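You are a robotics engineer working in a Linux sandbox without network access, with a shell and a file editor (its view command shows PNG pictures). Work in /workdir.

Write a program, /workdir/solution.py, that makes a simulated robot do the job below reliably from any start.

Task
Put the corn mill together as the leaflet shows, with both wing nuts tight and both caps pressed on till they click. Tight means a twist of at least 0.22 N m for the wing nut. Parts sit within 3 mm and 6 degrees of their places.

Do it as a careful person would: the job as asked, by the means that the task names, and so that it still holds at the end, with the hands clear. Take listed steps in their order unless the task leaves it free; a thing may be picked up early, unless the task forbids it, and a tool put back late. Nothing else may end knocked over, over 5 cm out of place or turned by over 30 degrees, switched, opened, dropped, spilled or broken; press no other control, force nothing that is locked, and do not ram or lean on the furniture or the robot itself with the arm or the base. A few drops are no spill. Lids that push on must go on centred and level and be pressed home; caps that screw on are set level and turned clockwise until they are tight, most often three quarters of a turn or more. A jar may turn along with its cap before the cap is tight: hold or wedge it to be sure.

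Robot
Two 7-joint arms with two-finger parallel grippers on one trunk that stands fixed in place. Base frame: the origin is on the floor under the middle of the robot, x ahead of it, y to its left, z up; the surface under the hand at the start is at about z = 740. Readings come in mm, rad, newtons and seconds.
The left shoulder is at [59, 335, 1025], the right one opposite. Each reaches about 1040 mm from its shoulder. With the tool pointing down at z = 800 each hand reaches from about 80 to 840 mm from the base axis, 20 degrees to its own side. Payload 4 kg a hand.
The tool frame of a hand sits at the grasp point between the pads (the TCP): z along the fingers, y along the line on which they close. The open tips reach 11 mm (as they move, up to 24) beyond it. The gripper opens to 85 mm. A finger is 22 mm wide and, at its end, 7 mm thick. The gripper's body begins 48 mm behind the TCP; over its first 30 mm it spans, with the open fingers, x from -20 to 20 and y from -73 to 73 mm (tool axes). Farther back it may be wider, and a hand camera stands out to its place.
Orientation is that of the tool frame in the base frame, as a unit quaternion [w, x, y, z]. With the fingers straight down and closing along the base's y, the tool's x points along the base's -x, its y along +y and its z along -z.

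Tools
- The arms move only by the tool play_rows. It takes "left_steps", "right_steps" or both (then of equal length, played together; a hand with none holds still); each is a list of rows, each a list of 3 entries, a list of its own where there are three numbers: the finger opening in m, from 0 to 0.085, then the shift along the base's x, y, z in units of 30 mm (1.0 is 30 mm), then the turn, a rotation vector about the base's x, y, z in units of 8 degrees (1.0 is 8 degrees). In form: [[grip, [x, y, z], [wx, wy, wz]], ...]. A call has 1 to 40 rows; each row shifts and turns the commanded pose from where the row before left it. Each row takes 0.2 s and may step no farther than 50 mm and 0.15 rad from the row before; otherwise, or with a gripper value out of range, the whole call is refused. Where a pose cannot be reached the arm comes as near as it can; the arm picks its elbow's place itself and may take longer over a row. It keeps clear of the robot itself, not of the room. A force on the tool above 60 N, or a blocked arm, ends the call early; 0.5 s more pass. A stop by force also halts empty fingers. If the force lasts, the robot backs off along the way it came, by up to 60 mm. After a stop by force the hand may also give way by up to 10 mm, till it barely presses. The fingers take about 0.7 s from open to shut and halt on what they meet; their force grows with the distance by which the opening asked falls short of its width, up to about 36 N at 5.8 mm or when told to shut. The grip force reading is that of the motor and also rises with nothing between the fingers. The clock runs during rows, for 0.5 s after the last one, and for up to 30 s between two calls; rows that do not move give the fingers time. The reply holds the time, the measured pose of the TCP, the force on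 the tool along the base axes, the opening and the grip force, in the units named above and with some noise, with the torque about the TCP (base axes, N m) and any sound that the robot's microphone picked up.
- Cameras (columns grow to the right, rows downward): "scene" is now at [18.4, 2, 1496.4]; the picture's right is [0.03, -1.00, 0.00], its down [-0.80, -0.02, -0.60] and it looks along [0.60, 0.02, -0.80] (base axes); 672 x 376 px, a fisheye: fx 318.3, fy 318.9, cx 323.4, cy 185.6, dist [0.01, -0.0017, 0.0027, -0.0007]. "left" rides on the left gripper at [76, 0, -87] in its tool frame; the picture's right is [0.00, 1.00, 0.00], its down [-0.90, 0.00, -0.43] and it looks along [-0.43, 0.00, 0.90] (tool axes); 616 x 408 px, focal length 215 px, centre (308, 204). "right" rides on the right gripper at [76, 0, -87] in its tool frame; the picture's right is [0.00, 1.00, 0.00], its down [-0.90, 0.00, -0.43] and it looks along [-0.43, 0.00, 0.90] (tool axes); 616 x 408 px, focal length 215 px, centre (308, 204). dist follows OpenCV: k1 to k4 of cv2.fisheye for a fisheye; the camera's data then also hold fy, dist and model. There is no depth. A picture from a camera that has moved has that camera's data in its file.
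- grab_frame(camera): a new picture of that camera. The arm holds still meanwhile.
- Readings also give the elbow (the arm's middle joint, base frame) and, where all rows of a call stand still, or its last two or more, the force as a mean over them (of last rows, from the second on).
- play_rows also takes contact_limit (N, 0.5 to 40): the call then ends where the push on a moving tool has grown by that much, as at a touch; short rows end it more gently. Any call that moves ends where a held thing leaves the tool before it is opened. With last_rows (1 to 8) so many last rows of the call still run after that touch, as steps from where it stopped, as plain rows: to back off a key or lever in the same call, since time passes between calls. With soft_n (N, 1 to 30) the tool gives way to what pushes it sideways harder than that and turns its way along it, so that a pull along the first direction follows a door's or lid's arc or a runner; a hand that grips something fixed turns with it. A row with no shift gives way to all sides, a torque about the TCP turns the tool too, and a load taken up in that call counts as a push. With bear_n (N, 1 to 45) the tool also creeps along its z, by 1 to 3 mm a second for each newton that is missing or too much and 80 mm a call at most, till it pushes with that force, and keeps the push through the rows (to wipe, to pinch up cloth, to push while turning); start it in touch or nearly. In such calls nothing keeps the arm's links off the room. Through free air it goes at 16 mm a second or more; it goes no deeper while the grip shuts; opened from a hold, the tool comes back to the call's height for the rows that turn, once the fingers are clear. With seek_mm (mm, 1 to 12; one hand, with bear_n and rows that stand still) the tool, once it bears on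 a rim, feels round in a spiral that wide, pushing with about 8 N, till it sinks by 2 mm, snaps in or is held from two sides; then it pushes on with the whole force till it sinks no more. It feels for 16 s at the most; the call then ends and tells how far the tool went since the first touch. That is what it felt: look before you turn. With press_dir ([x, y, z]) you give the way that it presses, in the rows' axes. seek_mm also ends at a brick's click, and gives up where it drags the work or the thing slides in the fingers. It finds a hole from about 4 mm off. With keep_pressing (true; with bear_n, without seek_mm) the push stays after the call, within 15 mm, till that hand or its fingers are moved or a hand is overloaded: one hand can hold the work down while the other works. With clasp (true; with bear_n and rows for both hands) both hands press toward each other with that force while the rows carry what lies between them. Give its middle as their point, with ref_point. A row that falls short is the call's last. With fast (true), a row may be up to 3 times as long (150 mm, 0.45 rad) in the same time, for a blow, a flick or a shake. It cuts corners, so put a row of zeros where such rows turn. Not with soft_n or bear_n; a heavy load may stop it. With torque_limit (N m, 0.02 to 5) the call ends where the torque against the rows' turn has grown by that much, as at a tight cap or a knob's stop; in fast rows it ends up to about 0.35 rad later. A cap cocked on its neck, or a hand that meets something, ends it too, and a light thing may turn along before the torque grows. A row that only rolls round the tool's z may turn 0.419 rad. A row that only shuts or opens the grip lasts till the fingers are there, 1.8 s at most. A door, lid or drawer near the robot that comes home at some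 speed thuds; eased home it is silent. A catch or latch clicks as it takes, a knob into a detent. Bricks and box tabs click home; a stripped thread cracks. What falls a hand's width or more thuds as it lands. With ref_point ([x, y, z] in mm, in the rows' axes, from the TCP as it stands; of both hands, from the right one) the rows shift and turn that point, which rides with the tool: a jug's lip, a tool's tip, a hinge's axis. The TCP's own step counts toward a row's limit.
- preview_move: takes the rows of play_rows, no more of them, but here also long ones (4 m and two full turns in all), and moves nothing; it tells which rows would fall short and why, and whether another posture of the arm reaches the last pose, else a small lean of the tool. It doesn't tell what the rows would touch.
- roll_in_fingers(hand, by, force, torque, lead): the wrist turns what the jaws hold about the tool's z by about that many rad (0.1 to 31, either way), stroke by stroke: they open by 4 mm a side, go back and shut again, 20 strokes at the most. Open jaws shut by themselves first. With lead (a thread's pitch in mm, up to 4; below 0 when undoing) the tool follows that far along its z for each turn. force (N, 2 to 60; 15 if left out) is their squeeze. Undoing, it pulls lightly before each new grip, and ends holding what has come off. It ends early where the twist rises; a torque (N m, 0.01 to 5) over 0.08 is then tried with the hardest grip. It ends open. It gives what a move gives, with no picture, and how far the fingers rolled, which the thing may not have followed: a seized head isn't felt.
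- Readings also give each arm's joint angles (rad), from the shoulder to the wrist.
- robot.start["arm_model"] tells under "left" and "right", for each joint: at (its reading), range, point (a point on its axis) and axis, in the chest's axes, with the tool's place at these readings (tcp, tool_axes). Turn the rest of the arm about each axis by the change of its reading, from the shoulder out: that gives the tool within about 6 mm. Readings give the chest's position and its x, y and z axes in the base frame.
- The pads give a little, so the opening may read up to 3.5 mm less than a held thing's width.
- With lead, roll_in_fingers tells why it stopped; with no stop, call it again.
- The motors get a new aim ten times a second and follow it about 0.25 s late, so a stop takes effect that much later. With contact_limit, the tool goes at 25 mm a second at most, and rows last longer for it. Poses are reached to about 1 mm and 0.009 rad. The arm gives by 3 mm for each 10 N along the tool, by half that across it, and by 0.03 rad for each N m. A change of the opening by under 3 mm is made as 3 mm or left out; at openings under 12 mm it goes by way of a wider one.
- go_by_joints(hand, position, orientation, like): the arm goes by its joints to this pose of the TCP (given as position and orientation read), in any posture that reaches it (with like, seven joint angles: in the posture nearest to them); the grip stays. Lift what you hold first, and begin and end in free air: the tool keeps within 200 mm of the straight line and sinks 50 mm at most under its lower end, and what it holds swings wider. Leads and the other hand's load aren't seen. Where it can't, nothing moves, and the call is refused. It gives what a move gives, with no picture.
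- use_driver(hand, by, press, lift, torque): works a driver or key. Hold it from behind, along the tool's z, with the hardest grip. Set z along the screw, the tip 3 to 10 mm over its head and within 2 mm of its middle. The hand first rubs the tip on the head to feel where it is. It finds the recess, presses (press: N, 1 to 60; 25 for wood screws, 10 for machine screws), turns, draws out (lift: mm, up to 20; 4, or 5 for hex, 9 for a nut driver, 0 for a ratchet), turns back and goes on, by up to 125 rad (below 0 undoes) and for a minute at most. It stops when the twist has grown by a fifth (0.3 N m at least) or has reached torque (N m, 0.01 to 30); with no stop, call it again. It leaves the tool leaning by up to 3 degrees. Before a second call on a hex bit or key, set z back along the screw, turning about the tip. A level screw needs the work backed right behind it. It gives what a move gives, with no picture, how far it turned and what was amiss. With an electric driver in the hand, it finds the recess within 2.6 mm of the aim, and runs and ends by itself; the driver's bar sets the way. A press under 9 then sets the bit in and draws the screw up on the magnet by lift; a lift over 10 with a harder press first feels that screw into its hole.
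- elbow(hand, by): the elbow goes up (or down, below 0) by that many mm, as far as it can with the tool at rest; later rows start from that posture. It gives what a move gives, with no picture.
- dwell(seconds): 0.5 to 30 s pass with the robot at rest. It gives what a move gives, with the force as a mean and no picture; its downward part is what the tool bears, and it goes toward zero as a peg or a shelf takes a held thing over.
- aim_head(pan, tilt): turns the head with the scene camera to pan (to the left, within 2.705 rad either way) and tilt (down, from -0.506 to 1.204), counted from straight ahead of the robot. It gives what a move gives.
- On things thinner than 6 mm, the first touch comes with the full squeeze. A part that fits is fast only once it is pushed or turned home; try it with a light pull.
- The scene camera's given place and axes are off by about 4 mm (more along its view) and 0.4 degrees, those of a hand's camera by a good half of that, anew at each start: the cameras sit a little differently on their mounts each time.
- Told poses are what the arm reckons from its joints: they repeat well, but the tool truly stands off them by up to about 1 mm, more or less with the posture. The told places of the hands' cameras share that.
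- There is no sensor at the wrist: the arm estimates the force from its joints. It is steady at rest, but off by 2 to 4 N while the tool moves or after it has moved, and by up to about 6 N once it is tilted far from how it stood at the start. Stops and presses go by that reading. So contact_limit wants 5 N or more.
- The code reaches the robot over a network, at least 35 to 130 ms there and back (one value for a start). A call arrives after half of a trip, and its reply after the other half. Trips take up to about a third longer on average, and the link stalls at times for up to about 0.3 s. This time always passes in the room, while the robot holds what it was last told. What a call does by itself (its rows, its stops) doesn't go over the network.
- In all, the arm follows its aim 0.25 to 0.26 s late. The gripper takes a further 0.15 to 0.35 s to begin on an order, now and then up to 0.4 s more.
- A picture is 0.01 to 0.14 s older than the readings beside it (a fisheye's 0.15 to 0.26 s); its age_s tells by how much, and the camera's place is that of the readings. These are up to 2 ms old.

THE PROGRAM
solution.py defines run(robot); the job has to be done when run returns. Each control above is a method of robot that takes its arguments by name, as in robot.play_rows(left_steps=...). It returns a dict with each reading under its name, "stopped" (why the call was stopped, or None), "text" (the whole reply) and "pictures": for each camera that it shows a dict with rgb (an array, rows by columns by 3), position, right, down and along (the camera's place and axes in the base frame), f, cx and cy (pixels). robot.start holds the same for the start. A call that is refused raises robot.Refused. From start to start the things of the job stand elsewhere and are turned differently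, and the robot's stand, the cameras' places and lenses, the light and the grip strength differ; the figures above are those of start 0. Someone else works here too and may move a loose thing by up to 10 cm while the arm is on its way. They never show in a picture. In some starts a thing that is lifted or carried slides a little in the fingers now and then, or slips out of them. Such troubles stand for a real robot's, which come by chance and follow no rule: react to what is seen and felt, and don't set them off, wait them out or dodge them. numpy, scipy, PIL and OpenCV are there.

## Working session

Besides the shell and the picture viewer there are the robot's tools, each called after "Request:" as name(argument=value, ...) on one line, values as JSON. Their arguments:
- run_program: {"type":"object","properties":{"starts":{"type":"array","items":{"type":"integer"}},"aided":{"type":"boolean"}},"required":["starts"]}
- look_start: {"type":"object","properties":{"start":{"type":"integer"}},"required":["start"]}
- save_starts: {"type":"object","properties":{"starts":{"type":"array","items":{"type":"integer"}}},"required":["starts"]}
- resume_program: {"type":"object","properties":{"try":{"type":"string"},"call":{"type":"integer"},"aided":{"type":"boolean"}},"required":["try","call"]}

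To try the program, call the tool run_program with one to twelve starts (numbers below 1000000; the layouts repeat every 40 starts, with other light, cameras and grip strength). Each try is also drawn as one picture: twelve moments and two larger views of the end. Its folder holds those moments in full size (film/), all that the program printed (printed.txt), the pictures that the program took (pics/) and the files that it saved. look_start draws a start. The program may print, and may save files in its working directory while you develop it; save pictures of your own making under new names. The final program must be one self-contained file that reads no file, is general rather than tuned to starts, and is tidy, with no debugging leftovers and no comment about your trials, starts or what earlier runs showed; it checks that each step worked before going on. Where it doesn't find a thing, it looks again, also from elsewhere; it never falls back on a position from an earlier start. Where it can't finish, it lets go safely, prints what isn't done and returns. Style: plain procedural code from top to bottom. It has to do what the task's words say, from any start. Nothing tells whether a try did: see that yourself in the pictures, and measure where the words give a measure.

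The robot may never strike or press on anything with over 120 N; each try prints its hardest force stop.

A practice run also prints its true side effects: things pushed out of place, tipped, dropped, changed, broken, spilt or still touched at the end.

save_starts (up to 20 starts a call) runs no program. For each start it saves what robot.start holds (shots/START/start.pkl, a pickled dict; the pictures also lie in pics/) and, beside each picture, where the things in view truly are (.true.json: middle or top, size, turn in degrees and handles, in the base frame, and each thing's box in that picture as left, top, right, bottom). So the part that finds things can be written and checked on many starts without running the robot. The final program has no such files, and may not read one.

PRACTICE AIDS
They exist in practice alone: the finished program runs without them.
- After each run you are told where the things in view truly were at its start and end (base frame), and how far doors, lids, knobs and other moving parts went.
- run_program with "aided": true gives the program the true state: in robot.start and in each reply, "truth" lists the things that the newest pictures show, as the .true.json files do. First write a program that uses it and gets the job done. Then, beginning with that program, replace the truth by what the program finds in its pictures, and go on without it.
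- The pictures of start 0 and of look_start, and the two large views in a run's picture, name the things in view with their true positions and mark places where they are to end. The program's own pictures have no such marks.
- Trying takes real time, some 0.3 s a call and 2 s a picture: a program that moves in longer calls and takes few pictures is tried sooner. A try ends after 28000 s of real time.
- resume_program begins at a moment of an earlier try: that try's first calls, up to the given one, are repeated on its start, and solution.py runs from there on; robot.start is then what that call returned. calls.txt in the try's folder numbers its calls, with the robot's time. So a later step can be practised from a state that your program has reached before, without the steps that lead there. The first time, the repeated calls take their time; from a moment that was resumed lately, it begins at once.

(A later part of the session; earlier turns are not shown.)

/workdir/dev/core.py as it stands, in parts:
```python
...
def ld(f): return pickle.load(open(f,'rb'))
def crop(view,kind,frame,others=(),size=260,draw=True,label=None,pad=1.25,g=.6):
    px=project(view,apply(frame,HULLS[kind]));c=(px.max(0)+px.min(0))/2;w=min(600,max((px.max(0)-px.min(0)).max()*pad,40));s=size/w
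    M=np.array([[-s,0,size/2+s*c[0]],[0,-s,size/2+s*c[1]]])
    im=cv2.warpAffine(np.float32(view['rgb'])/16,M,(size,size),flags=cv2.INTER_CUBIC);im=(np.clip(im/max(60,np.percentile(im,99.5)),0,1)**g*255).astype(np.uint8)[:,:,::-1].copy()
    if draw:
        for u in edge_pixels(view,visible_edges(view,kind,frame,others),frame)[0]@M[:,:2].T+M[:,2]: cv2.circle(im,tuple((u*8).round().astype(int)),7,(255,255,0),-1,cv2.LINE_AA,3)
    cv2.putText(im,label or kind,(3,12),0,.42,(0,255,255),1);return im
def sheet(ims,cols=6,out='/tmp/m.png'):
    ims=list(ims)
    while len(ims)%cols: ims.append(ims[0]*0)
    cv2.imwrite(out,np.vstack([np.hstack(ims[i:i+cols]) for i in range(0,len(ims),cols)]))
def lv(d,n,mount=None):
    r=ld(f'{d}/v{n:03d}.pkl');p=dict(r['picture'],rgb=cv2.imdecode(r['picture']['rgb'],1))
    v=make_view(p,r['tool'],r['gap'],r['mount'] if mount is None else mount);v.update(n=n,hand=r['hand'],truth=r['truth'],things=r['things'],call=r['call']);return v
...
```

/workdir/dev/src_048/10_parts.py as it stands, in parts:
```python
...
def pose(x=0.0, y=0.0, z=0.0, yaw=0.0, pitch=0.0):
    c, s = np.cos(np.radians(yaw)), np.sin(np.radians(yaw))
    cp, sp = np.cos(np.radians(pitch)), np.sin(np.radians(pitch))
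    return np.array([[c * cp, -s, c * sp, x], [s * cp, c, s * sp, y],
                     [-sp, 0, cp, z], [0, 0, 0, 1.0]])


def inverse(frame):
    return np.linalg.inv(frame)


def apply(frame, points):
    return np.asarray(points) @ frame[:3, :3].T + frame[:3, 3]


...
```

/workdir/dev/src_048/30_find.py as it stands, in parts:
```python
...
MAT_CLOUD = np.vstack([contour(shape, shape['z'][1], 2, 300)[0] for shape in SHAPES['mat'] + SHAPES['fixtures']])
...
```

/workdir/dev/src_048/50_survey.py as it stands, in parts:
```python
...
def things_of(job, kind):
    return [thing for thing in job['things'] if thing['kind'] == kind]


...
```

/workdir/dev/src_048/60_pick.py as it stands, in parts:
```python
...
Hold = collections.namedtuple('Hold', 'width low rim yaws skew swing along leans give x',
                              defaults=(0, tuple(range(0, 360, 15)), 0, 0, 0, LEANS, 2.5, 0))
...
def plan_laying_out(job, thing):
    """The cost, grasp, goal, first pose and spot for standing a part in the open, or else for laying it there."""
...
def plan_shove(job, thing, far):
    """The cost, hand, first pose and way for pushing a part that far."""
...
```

```bash
cd /workdir/dev; awk '/== step 13 /{p=1} p' ../runs/048_start160/log.txt | grep -v 'inf None\|try \|askew\|plan ' | sed 's/; the commanded.*//' | cut -c1-170 | head -50; sed -n '/^def free_spots(/,$p' src/60_pick*
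```

```text
== step 13 wing nut call 343 t 704.4
   sight wing nut [108] 1.26 [0.61] <599.5 -286.4 750.0 yaw 69.9 tilt 0.0> [0.42 0.03 0. ]
   sight wing nut [108, 109] 1.38 [0.61 0.72] <599.5 -286.5 750.0 yaw 71.0 tilt 0.0> [-0.08 -0.13 0. ]
    #351 721.4 r cont=9 [ 597.9 -291.2 777.9] yaw -109.1 F [0.6 0.7 0.2] Tz -0.01 gap 37.1 | 
   gripped wing nut 110 16.6 moved [0.33 0.15 0. ] held [-9.4 0.18 26.91] 0.73
== step 13h wing nut call 354 t 724.7
   load 111 slide 2.5 gain 0.02 
   measured base 111 [0.44 0.65 0. ] <672.0 62.8 750.0 yaw -86.0 tilt 0.0> 0.61
   post [0.2 0.1] 0.21
    #358 733.6 r cont=9 [661. 157.2 934.8] yaw -131.5 F [-0.8 2.6 0.6] Tz -0.02 gap 16.6 | stopped in row 10 (right hand): the force on the tool changed by as much as was
   lower 157.2 -> 156.8 [-0.68 0.41]
   load 112 slide 1.5 gain 0 
   measured base 113 [-0.73 0.31 0. ] <671.5 63.2 750.0 yaw -86.1 tilt 0.0> 0.69
   post [0.39 0.18] 0.72
   measured wing nut 113 [-0.47 -0.27 0. ] <-97.8 -0.5 157.2 yaw 134.9 tilt 0.0> 0.63
   home 113 1.319
    #366 749.8 l cont=9 [663.8 160.8 933.6] yaw -131.7 F [1.1 1.3 0.9] Tz 0.15 gap 43.5 | 
    #368 756.9 l torq=0.38 [664.5 161.5 934.2] yaw 66.7 F [2.6 1.9 0.4] Tz 0.08 gap 19.8 | 
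   nut 114 <664.7 160.9 905.1 yaw 100.0 tilt 0.0> 0.42
    #374 778.6 l torq=0.38 [663.8 160.8 932.1] yaw 66.8 F [1.2 1.8 0.8] Tz -0.14 gap 19.5 | 
   nut 115 <664.7 160.9 904.1 yaw 96.0 tilt 0.0> 0.46
    #380 795.8 l torq=0.38 [664.2 161.5 930.8] yaw 66.7 F [2.8 1.8 0.2] Tz 0.1 gap 19.8 | 
   nut 116 <664.7 160.9 904.1 yaw 100.0 tilt 0.0> 0.4
    #386 814.6 l torq=0.38 [664.1 161.3 930.9] yaw 66.6 F [3.4 0.8 1.5] Tz 0.06 gap 19.5 | 
   nut 117 <664.7 160.9 904.1 yaw 104.0 tilt 0.0> 0.38
    #392 831.3 l torq=0.38 [664.4 161. 930.7] yaw 67.0 F [3.7 0.6 2. ] Tz 0.02 gap 19.8 | 
   nut 118 <664.7 160.9 902.6 yaw 104.0 tilt 0.0> 0.39
    #398 847.9 l torq=0.38 [664.5 161.2 929.4] yaw 67.2 F [0.9 0.2 0.2] Tz -0.04 gap 19.5 | 
   nut 119 <664.7 160.9 901.1 yaw 104.0 tilt 0.0> 0.37
    #404 864.7 l torq=0.38 [664.3 160.8 928.2] yaw 66.9 F [ 3.4 1.7 -0.2] Tz -0.1 gap 19.8 | 
   nut 120 <664.7 160.9 902.1 yaw 104.0 tilt 0.0> 0.35
    #410 881.9 l torq=0.38 [664.6 161.4 928.9] yaw 67.0 F [1.1 1.3 0.4] Tz -0.05 gap 19.5 | 
   nut 121 <664.7 160.9 900.6 yaw 104.0 tilt 0.0> 0.34
    #416 898.6 l torq=0.38 [664.5 161.4 928. ] yaw 66.6 F [1.4 0.4 0.1] Tz -0.03 gap 19.8 | 
   nut 122 <664.7 160.9 900.1 yaw 104.0 tilt 0.0> 0.34
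    #422 915.1 l torq=0.38 [664.5 161.5 927. ] yaw 66.8 F [-0.2 0.1 0.9] Tz -0.11 gap 20.5 | 
   nut 123 <664.7 160.9 899.6 yaw 104.0 tilt 0.0> 0.29
    #428 935.2 l torq=0.38 [664.6 161. 926.4] yaw 66.6 F [1.3 1.8 1.5] Tz 0.12 gap 19.8 | 
   nut 124 <664.7 160.9 899.1 yaw 104.0 tilt 0.0> 0.34
    #434 952.4 l torq=0.38 [664.4 161.3 926. ] yaw 66.9 F [2. 1. 1.] Tz -0.02 gap 19.8 | 
   nut 125 <664.7 160.9 898.6 yaw 104.0 tilt 0.0> 0.32
    #440 966.4 l torq=0.38 [664.6 160.8 925.3] yaw 174.3 F [0.6 1. 1.8] Tz 0.36 gap 17.6 | stopped in row 15 (left hand): the torque grew by the amount asked
      twist 0.45 17.6
   TWIST 0.49
   nut 126 <664.7 160.9 899.1 yaw 24.0 tilt 0.0> 0.44
== step 14 wing nut call 449 t 975.9
   sight wing nut [127] 1.22 [0.58] <678.2 -340.5 750.0 yaw 20.4 tilt 0.0> [-0.1 -0.37 0. ]
   sight wing nut [127, 128] 1.24 [0.59 0.6 ] <678.1 -340.3 750.0 yaw 20.7 tilt 0.0> [-0.12 0.13 0. ]
    #456 989.9 r cont=9 [ 678.8 -339.8 777.4] yaw -141.3 F [-1.7 0.7 0.7] Tz -0.1 gap 36.8 | 
   gripped wing nut 129 16.3 moved [-0.16 -0.12 0. ] held [-5.83 -0.06 26.9 ] 0.3
def free_spots(job, kind):
    """Four places on the mat with room for a part, far from other things and near the mill; rails for a washer."""
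    if kind == 'washer':
        rails = [apply(job['mat'], [x, y, high]) for x, y, _, _, high in RAILS[::-1]]
        return [place for place in rails if not loose_near(job, place, 5)]
    reach, foot = (45, 0) if kind in ('crank', 'bridge') else (RADII[kind], RADII[kind])
    clouds = [(obstacles(job)[::3], reach), (apply(job['mat'], MAT_CLOUD)[::3], foot)]
    known, costs = known_things(job), {}
    for x, y in itertools.product(range(-400, 401, 20), range(-180, 61, 20)):
        place = apply(job['mat'], [x, y, 0])
        room = min((length((cloud - place)[:, :2]) - 0.4 * (cloud[:, 2] - MAT)).min() - own for cloud, own in clouds)
        room = min(room, length(place - job['base']['pose'][:3, 3]) - RADII['pan'] - reach - 20)
        if room > 8 + min(HEIGHTS[kind] / 3, 20) and not is_taken(place, known):
            costs[tuple(place)] = np.hypot(x, y + 120) / 15 - min(room, 30 + HEIGHTS[kind] / 3)
    spots = []
    for place in map(np.array, sorted(costs, key=costs.get)):
        if all(length(place - spot) > 110 for spot in spots):
            spots.append(place)
    return spots[:4]


def better_rests(kind, frame):
    """The rolls, best first, at which a part can be put down, each with its key for spins."""
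    if kind != 'spindle':
        yield 0, 0
    if is_lying(frame) and kind != 'washer':
        if kind in SELF_RIGHTING:
            yield 25, 0
        yield 90, 180
        yield roll_of(frame), 180


def plan_turning(job, thing, goal, spins, lift):
    """Like plan_grasp; a part on its head can be tipped toward any side, a lying one with two like ends either way."""
    kind, frame, plans = thing['kind'], thing['pose'], []
    on_head = frame[2, 2] < -0.95 and goal[2, 2] < 0.5 and not LOOKS[kind].period
    frames = [frame @ pose(yaw=turn) for turn in range(0, 360, 30 if on_head else 360)]
    if kind in TWO_ENDED and frame[2, 2] < 0.2:
        frames.append(flipped(kind, frame))
    for thing['pose'] in frames:
        plans.append((*plan_grasp(job, thing, goal, spins, lift), thing['pose']))
    *plan, thing['pose'] = cheapest(plans)
    return plan


def free_spins(job, thing, goal, key):
    """Like spins_of, for a part that is put down at goal and has to keep clear of the others."""
    kind, cloud = thing['kind'], surroundings(job, thing, goal[:3, 3], lowest(thing['kind'], goal) + 1)
    ends = {spin: turned(goal, spin * UP, middle_of(kind, goal)) for spin in spins_of(kind, key)}
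    return {spin: 0 for spin, end in ends.items() if part_distance(kind, apply(inverse(end), cloud)).min() > 7}


def plan_laying_out(job, thing):
    """The cost, grasp, goal, first pose and spot for standing a part in the open, or else for laying it there."""
    kind, plans = thing['kind'], [(np.inf, None, None, thing['pose'], None)]
    rests = enumerate(better_rests(kind, thing['pose']))
    for (rank, (roll, key)), spot in itertools.product(rests, free_spots(job, kind)):
        if cheapest(plans)[0] > 10 + 4 * rank:
            goal = resting(kind, spot, spot[2], roll)
            cost, grasp, goal = plan_turning(job, thing, goal, free_spins(job, thing, goal, key), 50)
            plans.append((cost + 4 * rank, grasp, goal, thing['pose'], spot))
    return cheapest(plans)


def lay_out(job, thing):
    """Stands a part in the open, or lays it so that it can be stood up next; tells if there is a way to."""
    _, grasp, goal, thing['pose'], spot = plan_laying_out(job, thing)
    if grasp and pick(job, thing, grasp):
        goal = goal if thing['hold'] == grasp.hold else goal @ pose(yaw=90)
        set_down(job, grasp.hand, goal)
        thing['misses'] = []
        if not is_lying(goal):
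            thing['pose'] = pose(*spot, heading_of(goal))
    return grasp is not None


def loose_near(job, place, reach):
    """The loose parts that come within reach of a place, the nearest first."""
    loose = [thing for thing in job['things'] if not thing['fitted'] and thing['pose'] is not None]
    depths = [depth_within(place, thing['kind'], thing['pose']) for thing in loose]
    return [loose[i] for i in np.argsort(depths)[::-1] if depths[i] > -reach]


def shove_pose(job, thing, way, yaw, lean):
    """The pose that has the shut finger tips behind a part, or on top of a washer, to push it one way."""
    kind, frame = thing['kind'], thing['pose']
    middle = middle_of(kind, frame)
    if kind == 'washer':
        return tool_pose(middle + 5 * way + UP, yaw, lean) @ pose(x=-11 * np.sign(lean), z=-24)
    behind = middle + (((apply(frame, HULLS[kind]) - middle) @ way).min() - 15) * way
    level = lowest(kind, frame) + min(HEIGHTS[kind] / 5, 4)
    if depth_within(behind, 'mat', job['mat']) > -14:
        level = max(level, MAT + 2)
    tool = tool_pose(behind, yaw, lean) @ pose(z=-24)
    return shifted(tool, (level - hand_depths(tool, 0)[0]) * UP)


def plan_shove(job, thing, far):
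    """The cost, hand, first pose and way for pushing a part that far."""
    kind, frame, plans = thing['kind'], thing['pose'], [(np.inf, None, None, None)]
    middle = middle_of(kind, frame)
    cloud = surroundings(job, thing, middle, lowest(kind, frame) + 1)
    with_part = cloud if kind == 'washer' else np.vstack([cloud, apply(frame, HULLS[kind])])
    for heading in range(0, 360, 15):
        way = pose(yaw=heading)[:3, 0]
        rooms = [part_distance(kind, apply(inverse(frame), cloud - gone * way)).min(initial=30)
                 for gone in np.linspace(0, far, 6)]
        if min(rooms) < min(rooms[0], 0) - 1 or apply(inverse(job['mat']), middle + far * way)[1] < -195:
            continue
        for hand, yaw, lean in itertools.product(SIDES, range(0, 360, 90), (0, 25, -25, -40)):
            tool = shove_pose(job, thing, way, heading + yaw, lean)
            cost = pose_cost(job, hand, tool, 40, [0], with_part) + abs(lean) / 20 - rooms[-1] / 3
            if cost < cheapest(plans)[0]:
                plans.append((cost + pose_cost(job, hand, shifted(tool, far * way), 40, [0], cloud), hand, tool, way))
    return cheapest(plans)


def shove(job, thing):
    """Pushes a part that the fingers cannot get round toward the open."""
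    _, hand, tool, way = plan_shove(job, thing, 35)
    note('   shove', thing['kind'], _, hand, tool, way)  # DBG
    if not hand:
        return
    use_hand(job, hand)
    if travel(job, hand, shifted(tool, 40 * UP), 0.0):
        blocked = descend(job, hand, tool)
        if thing['kind'] == 'washer':
            bear(job, hand, 6, keep_pressing=True)
            bear(job, hand, 6, rows_along([shifted(tool, gone * way) for gone in range(0, 41, 5)], 0.0))
        elif not blocked:
            move(job, hand, shifted(tool, 40 * way), 5, contact_limit=12)
        rise(job, hand, 40)


def rearrange(job, thing):
    """Makes a part easier to take by laying it out, or else one of its neighbours."""
    others = [other for other in loose_near(job, middle_of(thing['kind'], thing['pose']), 110) if other is not thing]
    if not any(lay_out(job, mover) for mover in [thing, *others]):
        shove(job, thing)
        lose_sight(thing)
        raise Trouble(f"no hand can bring the {thing['kind']} to its place")


def clear_round_mill(job):
    """Lays out the parts that stand where the pan is to go, or too near for the fingers."""
    for _ in range(5):
        middle = job['base']['pose'][:3, 3]
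        near = [thing for thing in loose_near(job, middle, RADII['pan'] + 18) if thing['kind'] in SMALL]
        if not any(lay_out(job, thing) for thing in near + loose_near(job, middle, RADII['pan'] + 5)):
            return
```

```bash
cd /workdir/dev; cat > sl <<'E'
#!/bin/bash
# sl RUN 'start pattern' lines
awk "/$2/{p=1} p" /workdir/runs/$1/log.txt | grep -v "inf None\|try \|askew\|measured\|on guide${X:+\|$X}" | sed 's/; the commanded.*//; s/stopped in row \([0-9]*\) ([a-z]* hand): the /STOP\1 /; s/ on the tool changed by.*//; s/ tilt 0.0//g' | cut -c1-${W:-150} | head -${3:-40}
E
chmod +x sl; ./sl 048_start160 '== step 14h' 36
```

```text
== step 14h wing nut call 459 t 992.9
TROUBLE the wing nut slipped out of the fingers 130
== step 14 wing nut call 462 t 995.2
   seek wing nut [ 678.16 -340.44 750. ] [131, 132, 133] (0.7065 <696.1 -375.0 764.2 yaw 66.4 tilt 147.9>)
      closer [134, 135, 136] 0.6814 <691.9 -371.7 748.4 yaw 77.2 tilt 91.4> 0.7411 <696.3 -374.5 765.0 yaw 45.1 tilt 143.3>
   seek wing nut [ 737.67 -313.05 750. ] [137, 138, 139] (0.6305 <696.6 -374.7 763.6 yaw 62.9 tilt 143.6>)
   plan grip 1.921 (right 24 153.9 -10 0 44) <502.6 192.1 750.0 yaw 15.0>
   sight grip [140] 1.09 [0.74] <736.0 -308.3 750.0 yaw 0.0> [-0.27 -0.22 0. ]
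   sight grip [140, 141] 1.11 [0.74 0.76] <735.9 -308.5 750.0 yaw 0.0> [-0.05 -0.2 0. ]
    #490 1082 r cont=9 [ 736.3 -308.7 794.6] yaw 154.0 F [-0.6 1.2 -1.3] Tz 0.01 gap 44.5 | 
   gripped grip 142 24 moved [ 0.46 -0.57 -0. ] held [-7.72 0.25 44.43] 0.32
   load 143 slide 0 gain 0 
    #496 1094 r cont=9 [502.4 192.4 795.2] yaw 168.6 F [-1.1 -0.9 1.7] Tz 0.01 gap 24 | 
   plan wing nut 6.363 (right 37 270 0 0 57) <558.3 258.1 769.8 yaw 0.0 tilt 168.0>
   sight wing nut [144] 0.85 [0.41] <697.0 -374.1 764.9 yaw 44.9 tilt 142.5> [ 0.68 0.45 -0.13]
   sight wing nut [144, 145] 0.74 [0.41 0.29] <695.7 -374.2 764.8 yaw 49.7 tilt 142.1> [-1.28 -0.07 -0.11]
    #505 1113 r cont=9 [ 705.7 -368.6 768.9] yaw -40.1 F [-2.3 0.9 4.4] Tz -0.14 gap 57.9 | 
   missed wing nut 57.9 [0.95 1.66 4.11] 146
   plan wing nut 8.031 (right 37 90 0 0 57) <558.3 253.3 769.6 yaw 180.0 tilt 164.2>
   sight wing nut [147] 1.02 [0.49] <698.1 -374.5 764.8 yaw 54.9 tilt 142.5> [ 2.37 -0.35 0.04]
   sight wing nut [147, 148] 0.8 [0.47 0.3 ] <698.2 -374.5 764.8 yaw 56.9 tilt 142.7> [ 0.08 0.04 -0.03]
    #516 1132 r cont=9 [ 707.2 -368.7 769.1] yaw 147.2 F [-2.5 1.6 6.5] Tz -0.12 gap 57.9 | 
   missed wing nut 57.9 [0.93 0.44 4.41] 149
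   seek wing nut [ 703.18 -371.17 750. ] [150, 151, 152] (0.9447 <696.4 -372.6 765.2 yaw 44.2 tilt 158.3>)
      closer [153, 154, 155] 0.6864 <690.0 -370.9 748.1 yaw 72.3 tilt 90.5> 0.858 <695.4 -372.9 765.1 yaw 44.8 tilt 145.8>
   plan wing nut 14.83 (right 37 270 0 0 57) <558.3 258.3 769.7 yaw 0.0 tilt 166.6>
   plan wing nut 16.02 (right 37 270 0 0 57) <512.2 54.7 769.7 yaw 0.0 tilt 166.6>
   plan wing nut 28.93 (right 37 90 -20 0 57) <675.3 301.8 769.7 yaw 180.0 tilt 166.6>
   sight wing nut [156] 1.18 [0.57] <695.7 -372.2 765.0 yaw 42.6 tilt 144.8> [ 0.3 0.71 -0.14]
   sight wing nut [156, 157] 0.91 [0.57 0.3 ] <695.7 -372.0 764.9 yaw 43.3 tilt 144.2> [-0.04 0.15 -0.1 ]
    #541 1199 r cont=9 [ 705.8 -368.5 769.2] yaw -46.5 F [-1.6 2.4 5.7] Tz -0.06 gap 57.6 | 
   missed wing nut 57.6 [0.99 1.48 4.71] 158
   plan wing nut 18.76 (right 37 90 0 0 57) <558.3 253.1 769.5 yaw 180.0 tilt 162.7>
   plan wing nut 19.95 (right 37 90 0 0 57) <512.2 49.4 769.5 yaw 180.0 tilt 162.7>
   plan wing nut 34.25 (right 37 90 -30 0 57) <675.3 301.2 769.5 yaw 180.0 tilt 162.7>
   sight wing nut [159] 0.99 [0.48] <696.4 -373.2 764.9 yaw 49.2 tilt 144.5> [ 0.73 -1.14 0.04]
```

```bash
cd /workdir/dev; X='plan \|sight\|seek\|closer' ./sl 048_start160 'missed wing nut 57.6' 30; cat > a_.py <<'E'
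from core import *
d='/workdir/runs/048_start160'
ims=[]
for n in (134,135,136,145,146,149):
    v=lv(d,n); ims.append(crop(v,'wing nut',pose(698,-372,745),size=330,draw=False,label=str(n),pad=2.2))
sheet(ims,3)
st=ld(d+'/ck14.pkl')[0]; print(apply(inverse(st['mat']),[698,-372,750]))
E
python3 a_.py; sed -n '60,122p' src/60_pick*; sed -n '/^def seat_cost/,/^def lose_load/p' src/60_pick* | head -70
```

```text
   missed wing nut 57.6 [0.99 1.48 4.71] 158
    #552 1219 r cont=9 [ 704.6 -369.7 769.5] yaw 141.1 F [-1.2 0.9 2.2] Tz -0.14 gap 57 | STOP13 force
   missed wing nut 57.3 [-0.01 0.36 5.32] 161
TROUBLE no hand can bring the wing nut to its place 192
== step 14 wing nut call 634 t 1490
TROUBLE no hand can bring the wing nut to its place 202
== step 14 wing nut call 657 t 1562
TROUBLE no hand can bring the wing nut to its place 207
== step 14 wing nut call 675 t 1623
TROUBLE no hand can bring the wing nut to its place 212
== step 14 wing nut call 692 t 1680
TROUBLE no hand can bring the wing nut to its place 218
Traceback (most recent call last):
  File "solution.py", line 2815, in run
    assemble(job)
    ~~~~~~~~^^^^^
  File "solution.py", line 2693, in assemble
    do_step(job)
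    ~~~~~~~^^^^^
  File "solution.py", line 2676, in do_step
    place_part(job, step)
    ~~~~~~~~~~^^^^^^^^^^^
  File "solution.py", line 2647, in place_part
    thing, hand = fetch(job, step)
                  ~~~~~^^^^^^^^^^^
  File "solution.py", line 2614, in fetch
    rearrange(job, thing)
    ~~~~~~~~~^^^^^^^^^^^^
  File "solution.py", line 2020, in rearrange
    raise Trouble(f"no hand can bring the {thing['kind']} to its place")
[436.1   -3.61   0.  ]
            return [across, *(across._replace(along=along, leans=SPARE_LEANS) for along in SPARE_GRIPS[kind])]
        by_ends = Hold(HEIGHTS[kind], 1, yaws=(0, 180), along=HEIGHTS[kind] / 2, give=9 if kind == 'wing nut' else 2.5)
        return [across, by_ends] if kind in SMALL and abs(frame[2, 2]) < 0.5 else [across]
    if kind == 'washer' and not is_raised(kind, frame):
        return [FLAT_WASHER if frame[2, 2] > 0.96 else LEANING_WASHER]
    return [HOLDS[kind], *WING_TIPS] if kind == 'wing nut' else [HOLDS[kind]]


def sides_of(kind, hold, lean):
    """A bowl is gripped by either wall, a small part also near an edge of the pads."""
    if hold.rim:
        return 1, -1
    if hold in (FLAT_WASHER, LEANING_WASHER):
        return (0, 1.2, -1.2) if hold.along else (1.75 * np.sign(lean) - lean / 39,)
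    if kind not in (*SMALL, 'tube') or abs(lean) > 20:
        return 0,
    return (0, 1, -1, 1.6, -1.6) if hold.along and kind != 'wing nut' else (0, 1, -1)


def floor_of(kind, frame, hold):
    return lowest(kind, frame) if hold.along else frame[2, 3]


def hover_of(kind, frame, hold):
    """How far over its grasp the hand is clear of the part."""
    high = np.ptp(apply(frame, HULLS[kind])[:, 2]) if hold.along else HEIGHTS[kind]
    return min(high - hold.low + 14, hold.width + 20 if kind in SLENDER and hold.along else 58)


def grasp_pose(kind, frame, grasp, back=0.0):
    """The tool's pose for gripping a part that rests at frame, or that far back on its way in."""
    hold, yaw, lean = grasp.hold, heading_of(frame) + grasp.yaw, np.radians(grasp.lean)
    height = hold.low + 6 * np.cos(lean) + 11 * abs(np.sin(lean))
    if hold.along:
        x, y, z = apply(frame, [hold.x, 0, hold.along])
        pads = pose(x, y, max(lowest(kind, frame) + height, z - 4), yaw)
    else:
        ahead, _, upward = apply(pose(yaw=-yaw), frame[:3, 2])
        pads = pose(*apply(frame, height * UP), yaw, np.degrees(np.arctan2(ahead, upward)))
    aside = [0, grasp.side * hold.rim, back] if hold.rim else [6 * grasp.side or 3.6 * np.sign(lean), 0, 0]
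    tool = pads @ tool_pose(aside, 0, grasp.lean) @ pose(z=6 - tip_reach(hold.width))
    return tool if hold.rim else shifted(tool, back * UP)


def grasps_of(job, thing):
    """All ways to grip a part, each with a cost of its own, the cheapest first."""
    kind, frame, ways = thing['kind'], thing['pose'], []
    own, (x, y, upward) = heading_of(frame), frame[:3, 2]
    usual = np.degrees(np.arctan2(y, x)) if upward < 0.995 else yaw_of(job['mat']) + 90
    for rank, hold in enumerate(holds_of(kind, frame)):
        first = 0 if LOOKS[kind].period or hold.along or is_lying(frame) else usual - own
        for hand, yaw, skew in itertools.product(SIDES, hold.yaws, {-hold.skew, 0, hold.skew}):
            yaw += first + skew
            cost = 3 * rank + 0.4 * (hand != job['at work']) + abs(skew) / 10
            cost += 0 if hold.along else 10 * abs(frame[:3, 2] @ pose(yaw=own + yaw)[:3, 1])
            cost += sum(3 * (abs(wrap(own + yaw - missed, period)) < 40)
                        for missed in thing['misses'] for period in (180, 360))
            for lean, margin in itertools.product(hold.leans, (20, 8)):
                more = (lean / 22) ** 2 + 20 / margin + 3 * (kind == 'spindle' and lean < 0)
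                ways += [(cost + more + 2 * abs(side), Grasp(hand, hold, yaw, lean, side, hold.width + margin))
                         for side in sides_of(kind, hold, lean)]
    return sorted(ways)

def seat_cost(job, hand, hold, tool, seat, lift, cloud):
    """Like pose_cost, with room to turn the part to and fro on its seat."""
    tools = [turned(tool, turn * UP, seat[:3, 3]) for turn in {-hold.swing, 0, hold.swing}]
    return max(pose_cost(job, hand, tool, lift, [hold.width, hold.width + 12], cloud) for tool in tools)


def cheapest(plans):
    return min(plans, key=lambda plan: plan[0])


def plan_grasp(job, thing, seat, spins, lift):
    """The cost, grasp and end pose of the easiest way to bring a part down from lift over seat, at one of the spins."""
    kind, frame = thing['kind'], thing['pose']
    hold = holds_of(kind, frame)[0]
    here, there = (surroundings(job, thing, place[:3, 3], floor_of(kind, place, hold) + max(hold.low - 1, 1)
                                - 5 * is_raised(kind, place)) for place in (frame, seat))
    if kind == 'crank':
        x, _, z = HULLS[kind].T
        here = np.vstack([here, apply(frame, HULLS[kind][(z > 25 * (not hold.x)) & (abs(x - hold.x) > 17)])])
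    ends = [(turned(seat, spin * UP, middle_of(kind, seat)), cost) for spin, cost in spins.items()]
    best, placing = (np.inf, None, None), {}
    for picking, grasp in grasps_of(job, thing):
        if picking >= best[0]:
            break
        hand, tool = grasp.hand, grasp_pose(kind, frame, grasp)
        hover = hover_of(kind, frame, grasp.hold) if grasp.hold.along else 60
        picking += pose_cost(job, hand, tool, hover, [grasp.hold.width, grasp.gap], here)
        for end, cost in ends if picking < best[0] else []:
            final = end @ inverse(frame) @ tool
            floor = lowest(kind, end) - 6 * is_raised(kind, end)
            if grasp.hold.along and grasp.side and hand_depths(final, grasp.hold.width)[0] < floor:
                continue
            name = (hand, grasp.hold, grasp.side, round(yaw_of(final) / 3), round(lean_of(final) / 2))
            if name not in placing:
                placing[name] = seat_cost(job, hand, grasp.hold, final, end, lift, there)
            cost += picking + placing[name] + abs(wrap(yaw_of(final) - yaw_of(tool))) / 900
            if cost < best[0]:
                best = (cost, grasp, end)
    note('   plan', kind, best[0], best[1] and best[1]._replace(hold=best[1].hold.width), best[2])  # DBG
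    return best


# ---------------------------------------------------------------- picking a part

def with_hole_as_seen(cap, views, frame):
    """A cap's pose with the hole at the end where it has shown plainly; the hand's shade may hide it later."""
    if max(hole_evidence([view], cap['kind'], frame) for view in views) > 0.12:
        cap['hole'] = frame[:3, 3]
    other = flipped(cap['kind'], frame)
    return other if 'hole' in cap and length(other[:3, 3] - cap['hole']) < 3 else frame


def sight(job, thing, views):
    """Measures a loose part anew, with two views also how it rests; tells if it is still there."""
    kind, known = thing['kind'], known_things(job, thing)
    lying = is_lying(thing['pose'])
    fit = fit_near(views, kind, thing['pose'], (-4, 0, 4) if LOOKS[kind].period or lying else (0,), known)
    if len(views) > 1:
        fits = [fit_askew(views, kind, fit, known)]
        if lying or fits[0][0] < SURE:
            rolls = (0, *ROLLS.get(kind, ()))
            score, frame = fit_resting(views, kind, middle_of(kind, fit[1]), known, job['mat'], rolls)
            fits.append((score - 0.1, frame))
        fit = best_fit(fits)
    matches = [match([view], kind, fit[1], known) for view in views]
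    note('   sight', kind, [view['n'] for view in views], round(fit[0], 2), np.array(matches), fit[1], (fit[1] - thing['pose'])[:3, 3])  # DBG
    if fit[0] < (FAIR if len(views) > 1 else 0.7 * FAIR) or matches[-1] < 0.3 * matches[0]:
        return thing['confirmed']
    thing['pose'] = with_hole_as_seen(thing, views, fit[1]) if kind in CAPS else fit[1]
    return True
```

View /tmp/m.png

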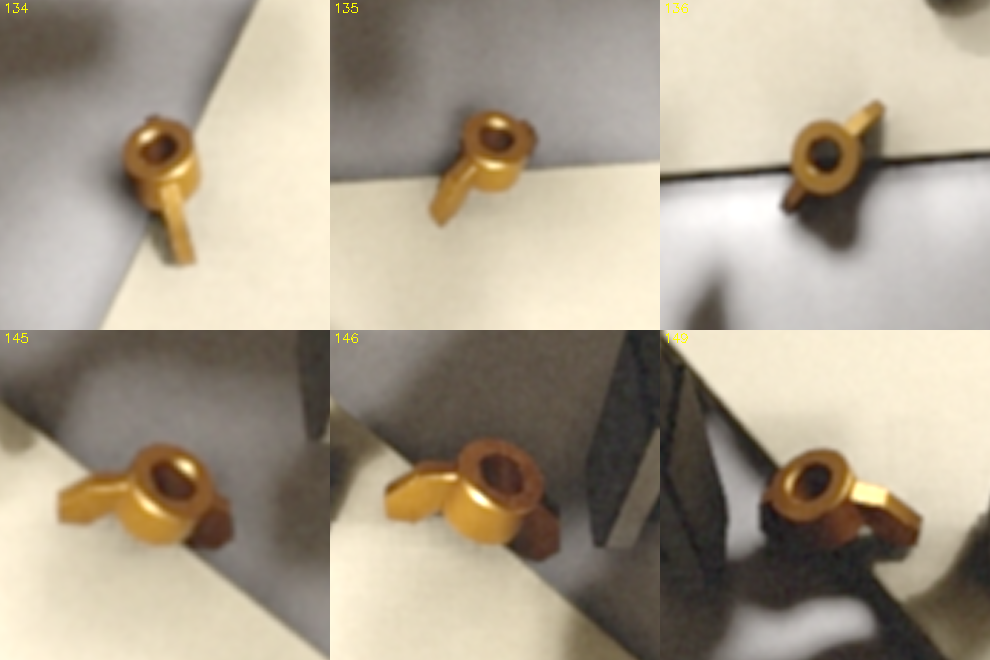

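```bash
cd /workdir/dev; X='plan \|sight\|seek' ./sl 048_start160 'missed wing nut 57.3' 16 | grep closer; cat > a_.py <<'E'
from core import *
d='/workdir/runs/048_start160'
job=ld(d+'/ck14_3.pkl')[0]
for t in job['things']:
    if 'hold' in t: t['hold']=Hold(*t['hold'])
th=[t for t in things_of(job,'wing nut') if not t['fitted']][0]
for n in (146,157,161):
    th['pose']=[t for t in ld(f'{d}/v{n}.pkl')['things'] if t['kind']=='wing nut' and not t['fitted']][0]['pose']
    print(th['pose'][:3]); t=time.time()
    print(plan_shove(job,th,35)[::3],time.time()-t)
    print(plan_laying_out(job,th)[:2],time.time()-t)
print(len(MAT_CLOUD))
E
python3 a_.py; for f in clearance hand_depths heading_of roll_of resting is_lying; do sed -n "/^def $f(/,/^$/p" src/*; done
```

```text
      closer [165, 166, 167] 0.7295 <691.1 -370.3 748.1 yaw 74.6 tilt 90.1> 0.8221 <695.5 -372.9 765.2 yaw 44.9 tilt 144.7>
      closer [189, 190, 191] 1.001 <752.2 84.6 757.9 yaw -51.6 tilt 88.5> 1.001 <752.2 84.6 757.9 yaw -51.6 tilt 88.5>
      closer [196, 197, 198] 0.3193 <761.8 55.0 758.9 yaw 94.6 tilt 93.7> 0.4278 <748.3 47.3 760.5 yaw 80.8 tilt 100.8>
      closer [199, 200, 201] 1.169 <758.2 63.1 757.8 yaw -76.8 tilt 87.6> 1.169 <758.2 63.1 757.8 yaw -76.8 tilt 87.6>
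      closer [205, 206] 1.334 <758.7 57.0 757.6 yaw -88.6 tilt 86.6> 1.334 <758.7 57.0 757.6 yaw -88.6 tilt 86.6>
      closer [210, 211] 0.8078 <758.2 53.5 758.2 yaw -105.1 tilt 89.8> 0.8078 <758.2 53.5 758.2 yaw -105.1 tilt 89.8>
      closer [215, 216, 217] 1.154 <756.1 72.1 757.7 yaw -64.6 tilt 87.3> 1.154 <756.1 72.1 757.7 yaw -64.6 tilt 87.3>
[[   0.53    0.63    0.56  695.73]
 [   0.63   -0.74    0.24 -374.16]
 [   0.57    0.22   -0.79  764.81]]
(np.float64(2.209251559035917), array([ 0.5 , -0.87, -0.  ])) 0.25176572799682617
(np.float64(17.341199515074305), Grasp(hand='right', hold=Hold(width=37, low=1, rim=0, yaws=(90, 270), skew=0, swing=0, along=16, leans=(0, 10, -10, 20, -20, 30, -30, 38, -38, 25, 45, -45, -52, -59, -65), give=2.5, x=0), yaw=270, lean=0, side=0, gap=57)) 1.6348137855529785
[[   0.63    0.54    0.56  695.72]
 [   0.58   -0.81    0.14 -372.18]
 [   0.53    0.23   -0.82  764.96]]
(np.float64(2.0843088881855905), array([ 0.71, -0.71, -0.  ])) 0.2318122386932373
(np.float64(19.58062511558345), Grasp(hand='right', hold=Hold(width=37, low=1, rim=0, yaws=(90, 270), skew=0, swing=0, along=16, leans=(0, 10, -10, 20, -20, 30, -30, 38, -38, 25, 45, -45, -52, -59, -65), give=2.5, x=0), yaw=270, lean=0, side=0, gap=57)) 1.3757011890411377
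[[   0.53    0.67    0.52  696.63]
 [   0.66   -0.71    0.24 -373.24]
 [   0.53    0.22   -0.82  764.92]]
(np.float64(2.564623832683951), array([ 0.71, -0.71, -0.  ])) 0.23657441139221191
(np.float64(16.533315953852334), Grasp(hand='right', hold=Hold(width=37, low=1, rim=0, yaws=(90, 270), skew=0, swing=0, along=16, leans=(0, 10, -10, 20, -20, 30, -30, 38, -38, 25, 45, -45, -52, -59, -65), give=2.5, x=0), yaw=270, lean=0, side=0, gap=57)) 1.6272876262664795
1284
def clearance(cloud, tool, gap, load=None):
    """The room between the hand, with the part that it holds, and a cloud of points."""
    local = apply(inverse(tool), cloud)
    near = (abs(local[:, 0] - 25) < 110) & (abs(local[:, 1]) < 110) & (local[:, 2] < 60)
    room = hand_distance(local[near], gap).min(initial=35)
    if load:
        local = apply(inverse(load['held']), local)
        local = local[(length(local[:, :2]) < RADII[load['kind']] + 35) & (local[:, 2] > -35)]
        for solid in SOLIDS[load['kind']]:
            room = shape_distance(solid, local).min(initial=room)
    return room

def hand_depths(tool, gap):
    """The height of the lowest point of each of the hand's boxes."""
    return tool[2, 3] + (hand_boxes(gap).reshape(-1, 2, 3) * tool[2, :3]).min(1).sum(1)

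def heading_of(frame):
    """Like yaw_of, for a part that may be rolled about its x."""
    return np.degrees(np.arctan2(frame[1, 0], frame[0, 0]))

def roll_of(frame):
    return np.degrees(np.arctan2(frame[2, 1], frame[2, 2]))

def resting(kind, place, level, roll=0.0):
    """The pose of a part that rests on a level with its middle over place, rolled about its x."""
    frame = pose(*place[:2])
    frame = turned(frame, [roll, 0, 0], middle_of(kind, frame))
    return shifted(frame, (level - lowest(kind, frame)) * UP)

def is_lying(frame):
    return frame[2, 2] < 0.8
```

```bash
cd /workdir/dev; cat > a_.py <<'E'
from core import *
d='/workdir/runs/048_start160'
ims=[]
for n in (189,191,199,205,215):
    v=lv(d,n); ims.append(crop(v,'wing nut',pose(756,65,750),size=300,draw=False,label=str(n),pad=5))
sheet(ims,5)
E
python3 a_.py;  X='plan \|sight' ./sl 048_start160 'missed wing nut 57.3' 34 | cut -c1-130
```

```text
   missed wing nut 57.3 [-0.01 0.36 5.32] 161
   seek wing nut [ 701.75 -370.9 750. ] [162, 163, 164] (0.9653 <695.6 -372.8 765.1 yaw 43.8 tilt 155.4>)
      closer [165, 166, 167] 0.7295 <691.1 -370.3 748.1 yaw 74.6 tilt 90.1> 0.8221 <695.5 -372.9 765.2 yaw 44.9 tilt 144.7>
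   seek wing nut [ 737.67 -313.05 750. ] [168, 169, 170] (0.8232 <694.3 -373.1 763.3 yaw 60.8 tilt 146.6>)
   seek wing nut [ 548.12 -326.05 750. ] [171, 172, 173] (0.6346 <696.2 -372.3 763.8 yaw 76.8 tilt 129.7>) (0.175 <432.7 -356.6 75
   seek wing nut [ 724.68 -123.5 750. ] [174, 175, 176] (0.3869 <668.1 -196.5 755.3 yaw 74.5 tilt 106.4>) (0.2597 <728.3 2.6 774.4
   seek wing nut [ 535.13 -136.49 750. ] [177, 178, 179] (0.2208 <524.6 -192.9 772.1 yaw 89.3 tilt 104.4>) (0.1385 <494.7 -218.2 7
   seek wing nut [711.69 66.06 750. ] [180, 181, 182] (0.2902 <803.0 138.4 750.8 yaw -108.2 tilt 116.6>) (0.2221 <741.1 111.7 809.
   seek wing nut [522.13 53.06 750. ] [183, 184, 185] (0.1801 <504.1 187.8 793.3 yaw 117.7 tilt 7.8>) (0.1572 <398.3 136.6 749.0 y
   seek wing nut [698.7 255.61 750. ] [186, 187, 188] (0.8867 <749.4 87.6 757.9 yaw -74.5 tilt 89.0>)
      closer [189, 190, 191] 1.001 <752.2 84.6 757.9 yaw -51.6 tilt 88.5> 1.001 <752.2 84.6 757.9 yaw -51.6 tilt 88.5>
TROUBLE no hand can bring the wing nut to its place 192
== step 14 wing nut call 634 t 1490
   seek wing nut [744.42 78.43 750. ] [193, 194, 195] (0.5379 <790.5 64.4 748.1 yaw -87.9 tilt 89.7>) (0.4998 <743.3 61.4 814.3 ya
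      closer [196, 197, 198] 0.3193 <761.8 55.0 758.9 yaw 94.6 tilt 93.7> 0.4278 <748.3 47.3 760.5 yaw 80.8 tilt 100.8>
      closer [199, 200, 201] 1.169 <758.2 63.1 757.8 yaw -76.8 tilt 87.6> 1.169 <758.2 63.1 757.8 yaw -76.8 tilt 87.6>
TROUBLE no hand can bring the wing nut to its place 202
== step 14 wing nut call 657 t 1562
   seek wing nut [748.58 60.8 750. ] [203, 204] (0.9853 <759.2 53.8 757.7 yaw -90.4 tilt 86.9>) (0.07879 <673.6 -28.9 906.4 yaw -5
      closer [205, 206] 1.334 <758.7 57.0 757.6 yaw -88.6 tilt 86.6> 1.334 <758.7 57.0 757.6 yaw -88.6 tilt 86.6>
TROUBLE no hand can bring the wing nut to its place 207
== step 14 wing nut call 675 t 1623
   seek wing nut [748.85 56.78 750. ] [208, 209] (0.9737 <759.6 55.7 757.7 yaw -86.1 tilt 87.2>) (0.05609 <676.3 -30.6 913.1 yaw -
      closer [210, 211] 0.8078 <758.2 53.5 758.2 yaw -105.1 tilt 89.8> 0.8078 <758.2 53.5 758.2 yaw -105.1 tilt 89.8>
TROUBLE no hand can bring the wing nut to its place 212
== step 14 wing nut call 692 t 1680
   seek wing nut [748.63 56.06 750. ] [213, 214] (1.054 <756.9 68.2 757.6 yaw -80.6 tilt 86.5>) (0.08336 <674.3 -29.4 905.7 yaw -5
      closer [215, 216, 217] 1.154 <756.1 72.1 757.7 yaw -64.6 tilt 87.3> 1.154 <756.1 72.1 757.7 yaw -64.6 tilt 87.3>
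TROUBLE no hand can bring the wing nut to its place 218
Traceback (most recent call last):
  File "solution.py", line 2815, in run
    assemble(job)
    ~~~~~~~~^^^^^
  File "solution.py", line 2693, in assemble
```

View /tmp/m.png

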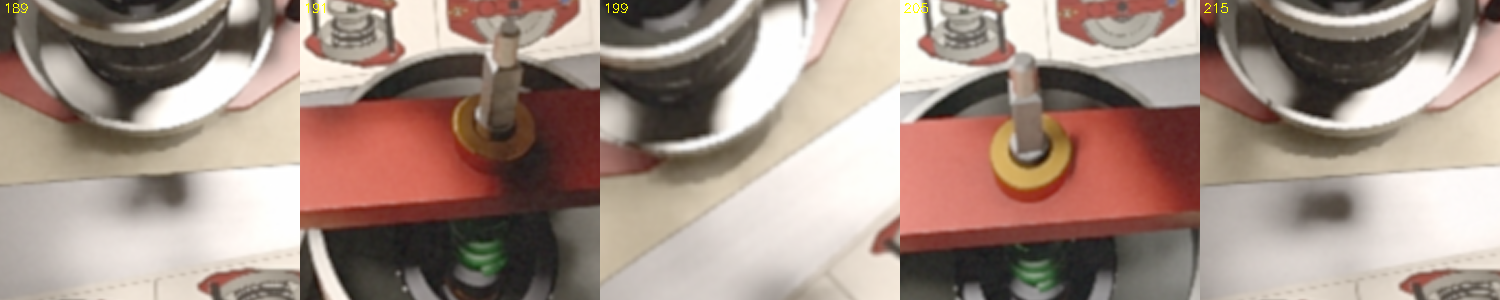

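```bash
cd /workdir/dev; for f in likeness match colour_share colour_map in_sight identify fit_resting; do sed -n "/^def $f(/,/^$/p" src/*; done; sed -n 1,30p src/30*
```

```text
def likeness(views, kind, frame, others=()):
    """About 1 where the pictures show the part at this pose; glare may hide a metal's colour."""
    score = match(views, kind, frame, others) / LOOKS[kind].usual
    if LOOKS[kind].colour:
        least = 0.7 if kind in METALS else 0.2
        score *= min(1.0, least + 2 * max(colour_share(view, kind, frame, others) for view in views))
    return score

def match(views, kind, frame, others=()):
    """From 0 to 1: how well the pictures show the part at this pose."""
    total, count = 0.0, 0
    for view in views:
        edges = visible_edges(view, kind, frame, others)
        total += edge_scores(view, edges, frame, np.zeros((1, 3)), 0.5)[0]
        count += len(edges)
    return total / max(count, 12)

def colour_share(view, kind, frame, others=()):
    """How much of the part's place in the picture has its colour."""
    points = apply(frame, HULLS[kind][::len(HULLS[kind]) // 60 + 1] * 0.8)
    points = points[in_sight(view, points, others)]
    return sample(colour_map(view, LOOKS[kind].colour), project(view, points)).sum() / max(len(points), 5)

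def colour_map(view, colour):
    """From 0 to 1, how much each pixel has the colour; the bright pixels count as white."""
    if colour not in view['fields']:
        rgb = np.float32(view['rgb']) / 16
        pixels = rgb[::4, ::4].reshape(-1, 3)
        pixels = pixels[pixels.max(1) < 250]
        white = np.median(pixels[pixels.sum(1) >= np.percentile(pixels.sum(1), 75)], 0)
        r, g, b = cv2.split(np.log((rgb + 8) / (white + 8)))
        margin = {'red': lambda: np.minimum(r - 2 * g + b, r - g) - 0.2,
                  'brown': lambda: np.minimum(np.minimum(g - b - 0.2, r - g + 0.05), 2 * g - b - r + 0.25),
                  'green': lambda: np.minimum(g - r - 0.15, g - b),
                  'blue': lambda: np.minimum(b - g - 0.22, g - r),
                  'black': lambda: (cv2.morphologyEx(r, cv2.MORPH_BLACKHAT, np.ones((71, 71))) - 0.6) / 3
                  }[colour]()
        view['fields'][colour] = packed(np.clip(margin / 0.15, 0, 1))
    return view['fields'][colour]

def in_sight(view, points, things):
    """Which points are in the picture and hidden neither by the hand and its load nor by things."""
    seen = in_frame(view, project(view, points))
    to_eye = view['camera'][:3, 3] - points
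    steps = np.r_[0.8, 1.6, np.arange(2.5, 60, 2.5), np.arange(60, 220, 5)]
    steps = np.minimum(steps, length(to_eye)[:, None] - 10)
    rays = points[:, None] + unit(to_eye)[:, None] * steps[..., None]
    for kind, frame in [*things, *view['load']]:
        into = inverse(frame)
        ends, ways = apply(into, points)[:, :2], unit((to_eye @ into[:3, :3].T)[:, :2])
        nearest = ends + ways * np.maximum(-(ends * ways).sum(1), 0)[:, None]
        near = seen & (length(nearest) < RADII[kind] + 1)
        if near.any():
            seen[near] = (part_distance(kind, apply(into, rays[near])) > -0.08).all(1)
    if view['tool'] is not None:
        steps = np.minimum(np.arange(30, 150, 3), length(to_eye)[:, None] - 1)
        rays = view['camera'][:3, 3] - unit(to_eye)[:, None] * steps[..., None]
        local = apply(inverse(view['tool']), rays[seen])
        seen[seen] = (hand_distance(local, view['gap']) > 0.9).all(1)
    return seen

def identify(views, kind, place, known, mat, rolls):
    """Like fit_resting, with a likeness of 0 where another kind of part fits better."""
    views = best_views(views, kind, place, rolls[0])
    score, frame = fit_resting(views, kind, place, known, mat, rolls)
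    rivals = [other for other in LOOKS if other != kind and LOOKS[other].colour == LOOKS[kind].colour == 'brown']
    if score > FAIR and any(fit_resting(views, other, place, known, mat)[0] > score for other in rivals):
        return 0.0, frame
    return score, frame

def fit_resting(views, kind, place, known, mat, rolls=(0,)):
    """Like fit_near, for a part turned any way, on the mat or beside it."""
    fits = []
    for level, roll in itertools.product(levels_at(kind, place, mat), rolls):
        frame = resting(kind, place, level, roll)
        turns = range(0, 360 if roll % 180 else LOOKS[kind].period or 1, 4 if roll and kind in SLENDER else 15)
        if RADII[kind] > 90:
            frame, turns = colour_search(views[:2], kind, frame[:3, 3], 52), (-4, -2, 0, 2, 4)
            frame = search(views, kind, frame, 30, 3, turns, known)
        fits.append(fit_near(views, kind, frame, turns, known))
    return best_fit(fits)



# ---------------------------------------------------------------- finding the parts

# raised: height of its foot over the mat; period: the turn after which it looks the same
# (0 if round); usual: the match of a true fit; circles: telling ones, as (radius, height).
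Look = collections.namedtuple('Look', 'count colour raised period usual circles')
LOOKS = {
    'base': Look(1, 'red', 0, 180, 0.65, [(23, 22), (40, 15)]),
    'bridge': Look(1, 'red', 7, 180, 0.75, [(7.3, 10), (16, 10)]),
    'crank': Look(1, 'red', 0, 360, 0.65, [(11, 22)]),
    'pan': Look(1, None, 0, 0, 0.65, [(75, 36), (24.6, 2)]),
    'hopper': Look(1, None, 0, 0, 0.65, [(51, 60), (29, 5)]),
    'runner stone': Look(1, None, 0, 180, 0.65, [(50, 23.5), (21.2, 38)]),
    'bed stone': Look(1, None, 0, 0, 0.7, [(50, 23.5), (7.3, 38)]),
    'tube': Look(2, 'black', 0, 0, 0.7, [(9, 122), (9, 60)]),
    'worm': Look(1, 'green', 0, 0, 0.53, [(10, 28)]),
    'blue cap': Look(1, 'blue', 0, 0, 0.73, [(7.1, 8)]),
    'black cap': Look(1, 'black', 0, 0, 0.78, [(10, 8)]),
    'grip': Look(1, 'brown', 0, 0, 0.68, [(12, 44)]),
    'bush': Look(2, 'brown', 0, 0, 0.66, [(11, 20)]),
    'wing nut': Look(2, 'brown', 0, 180, 0.48, [(8.2, 11)]),
    'spindle': Look(1, None, 0, 90, 0.4, []),
    'washer': Look(2, None, 7, 0, 0.58, [(8, 1.6), (4.3, 1.6)]),
}

# The rolls at which a part comes to rest when it has fallen over.
ROLLS = {'wing nut': (90, 128), 'bush': (72, 90, 180), 'worm': (90,), 'grip': (90,),
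         'black cap': (90,), 'blue cap': (90,), 'tube': (90,), 'spindle': (90,)}
```

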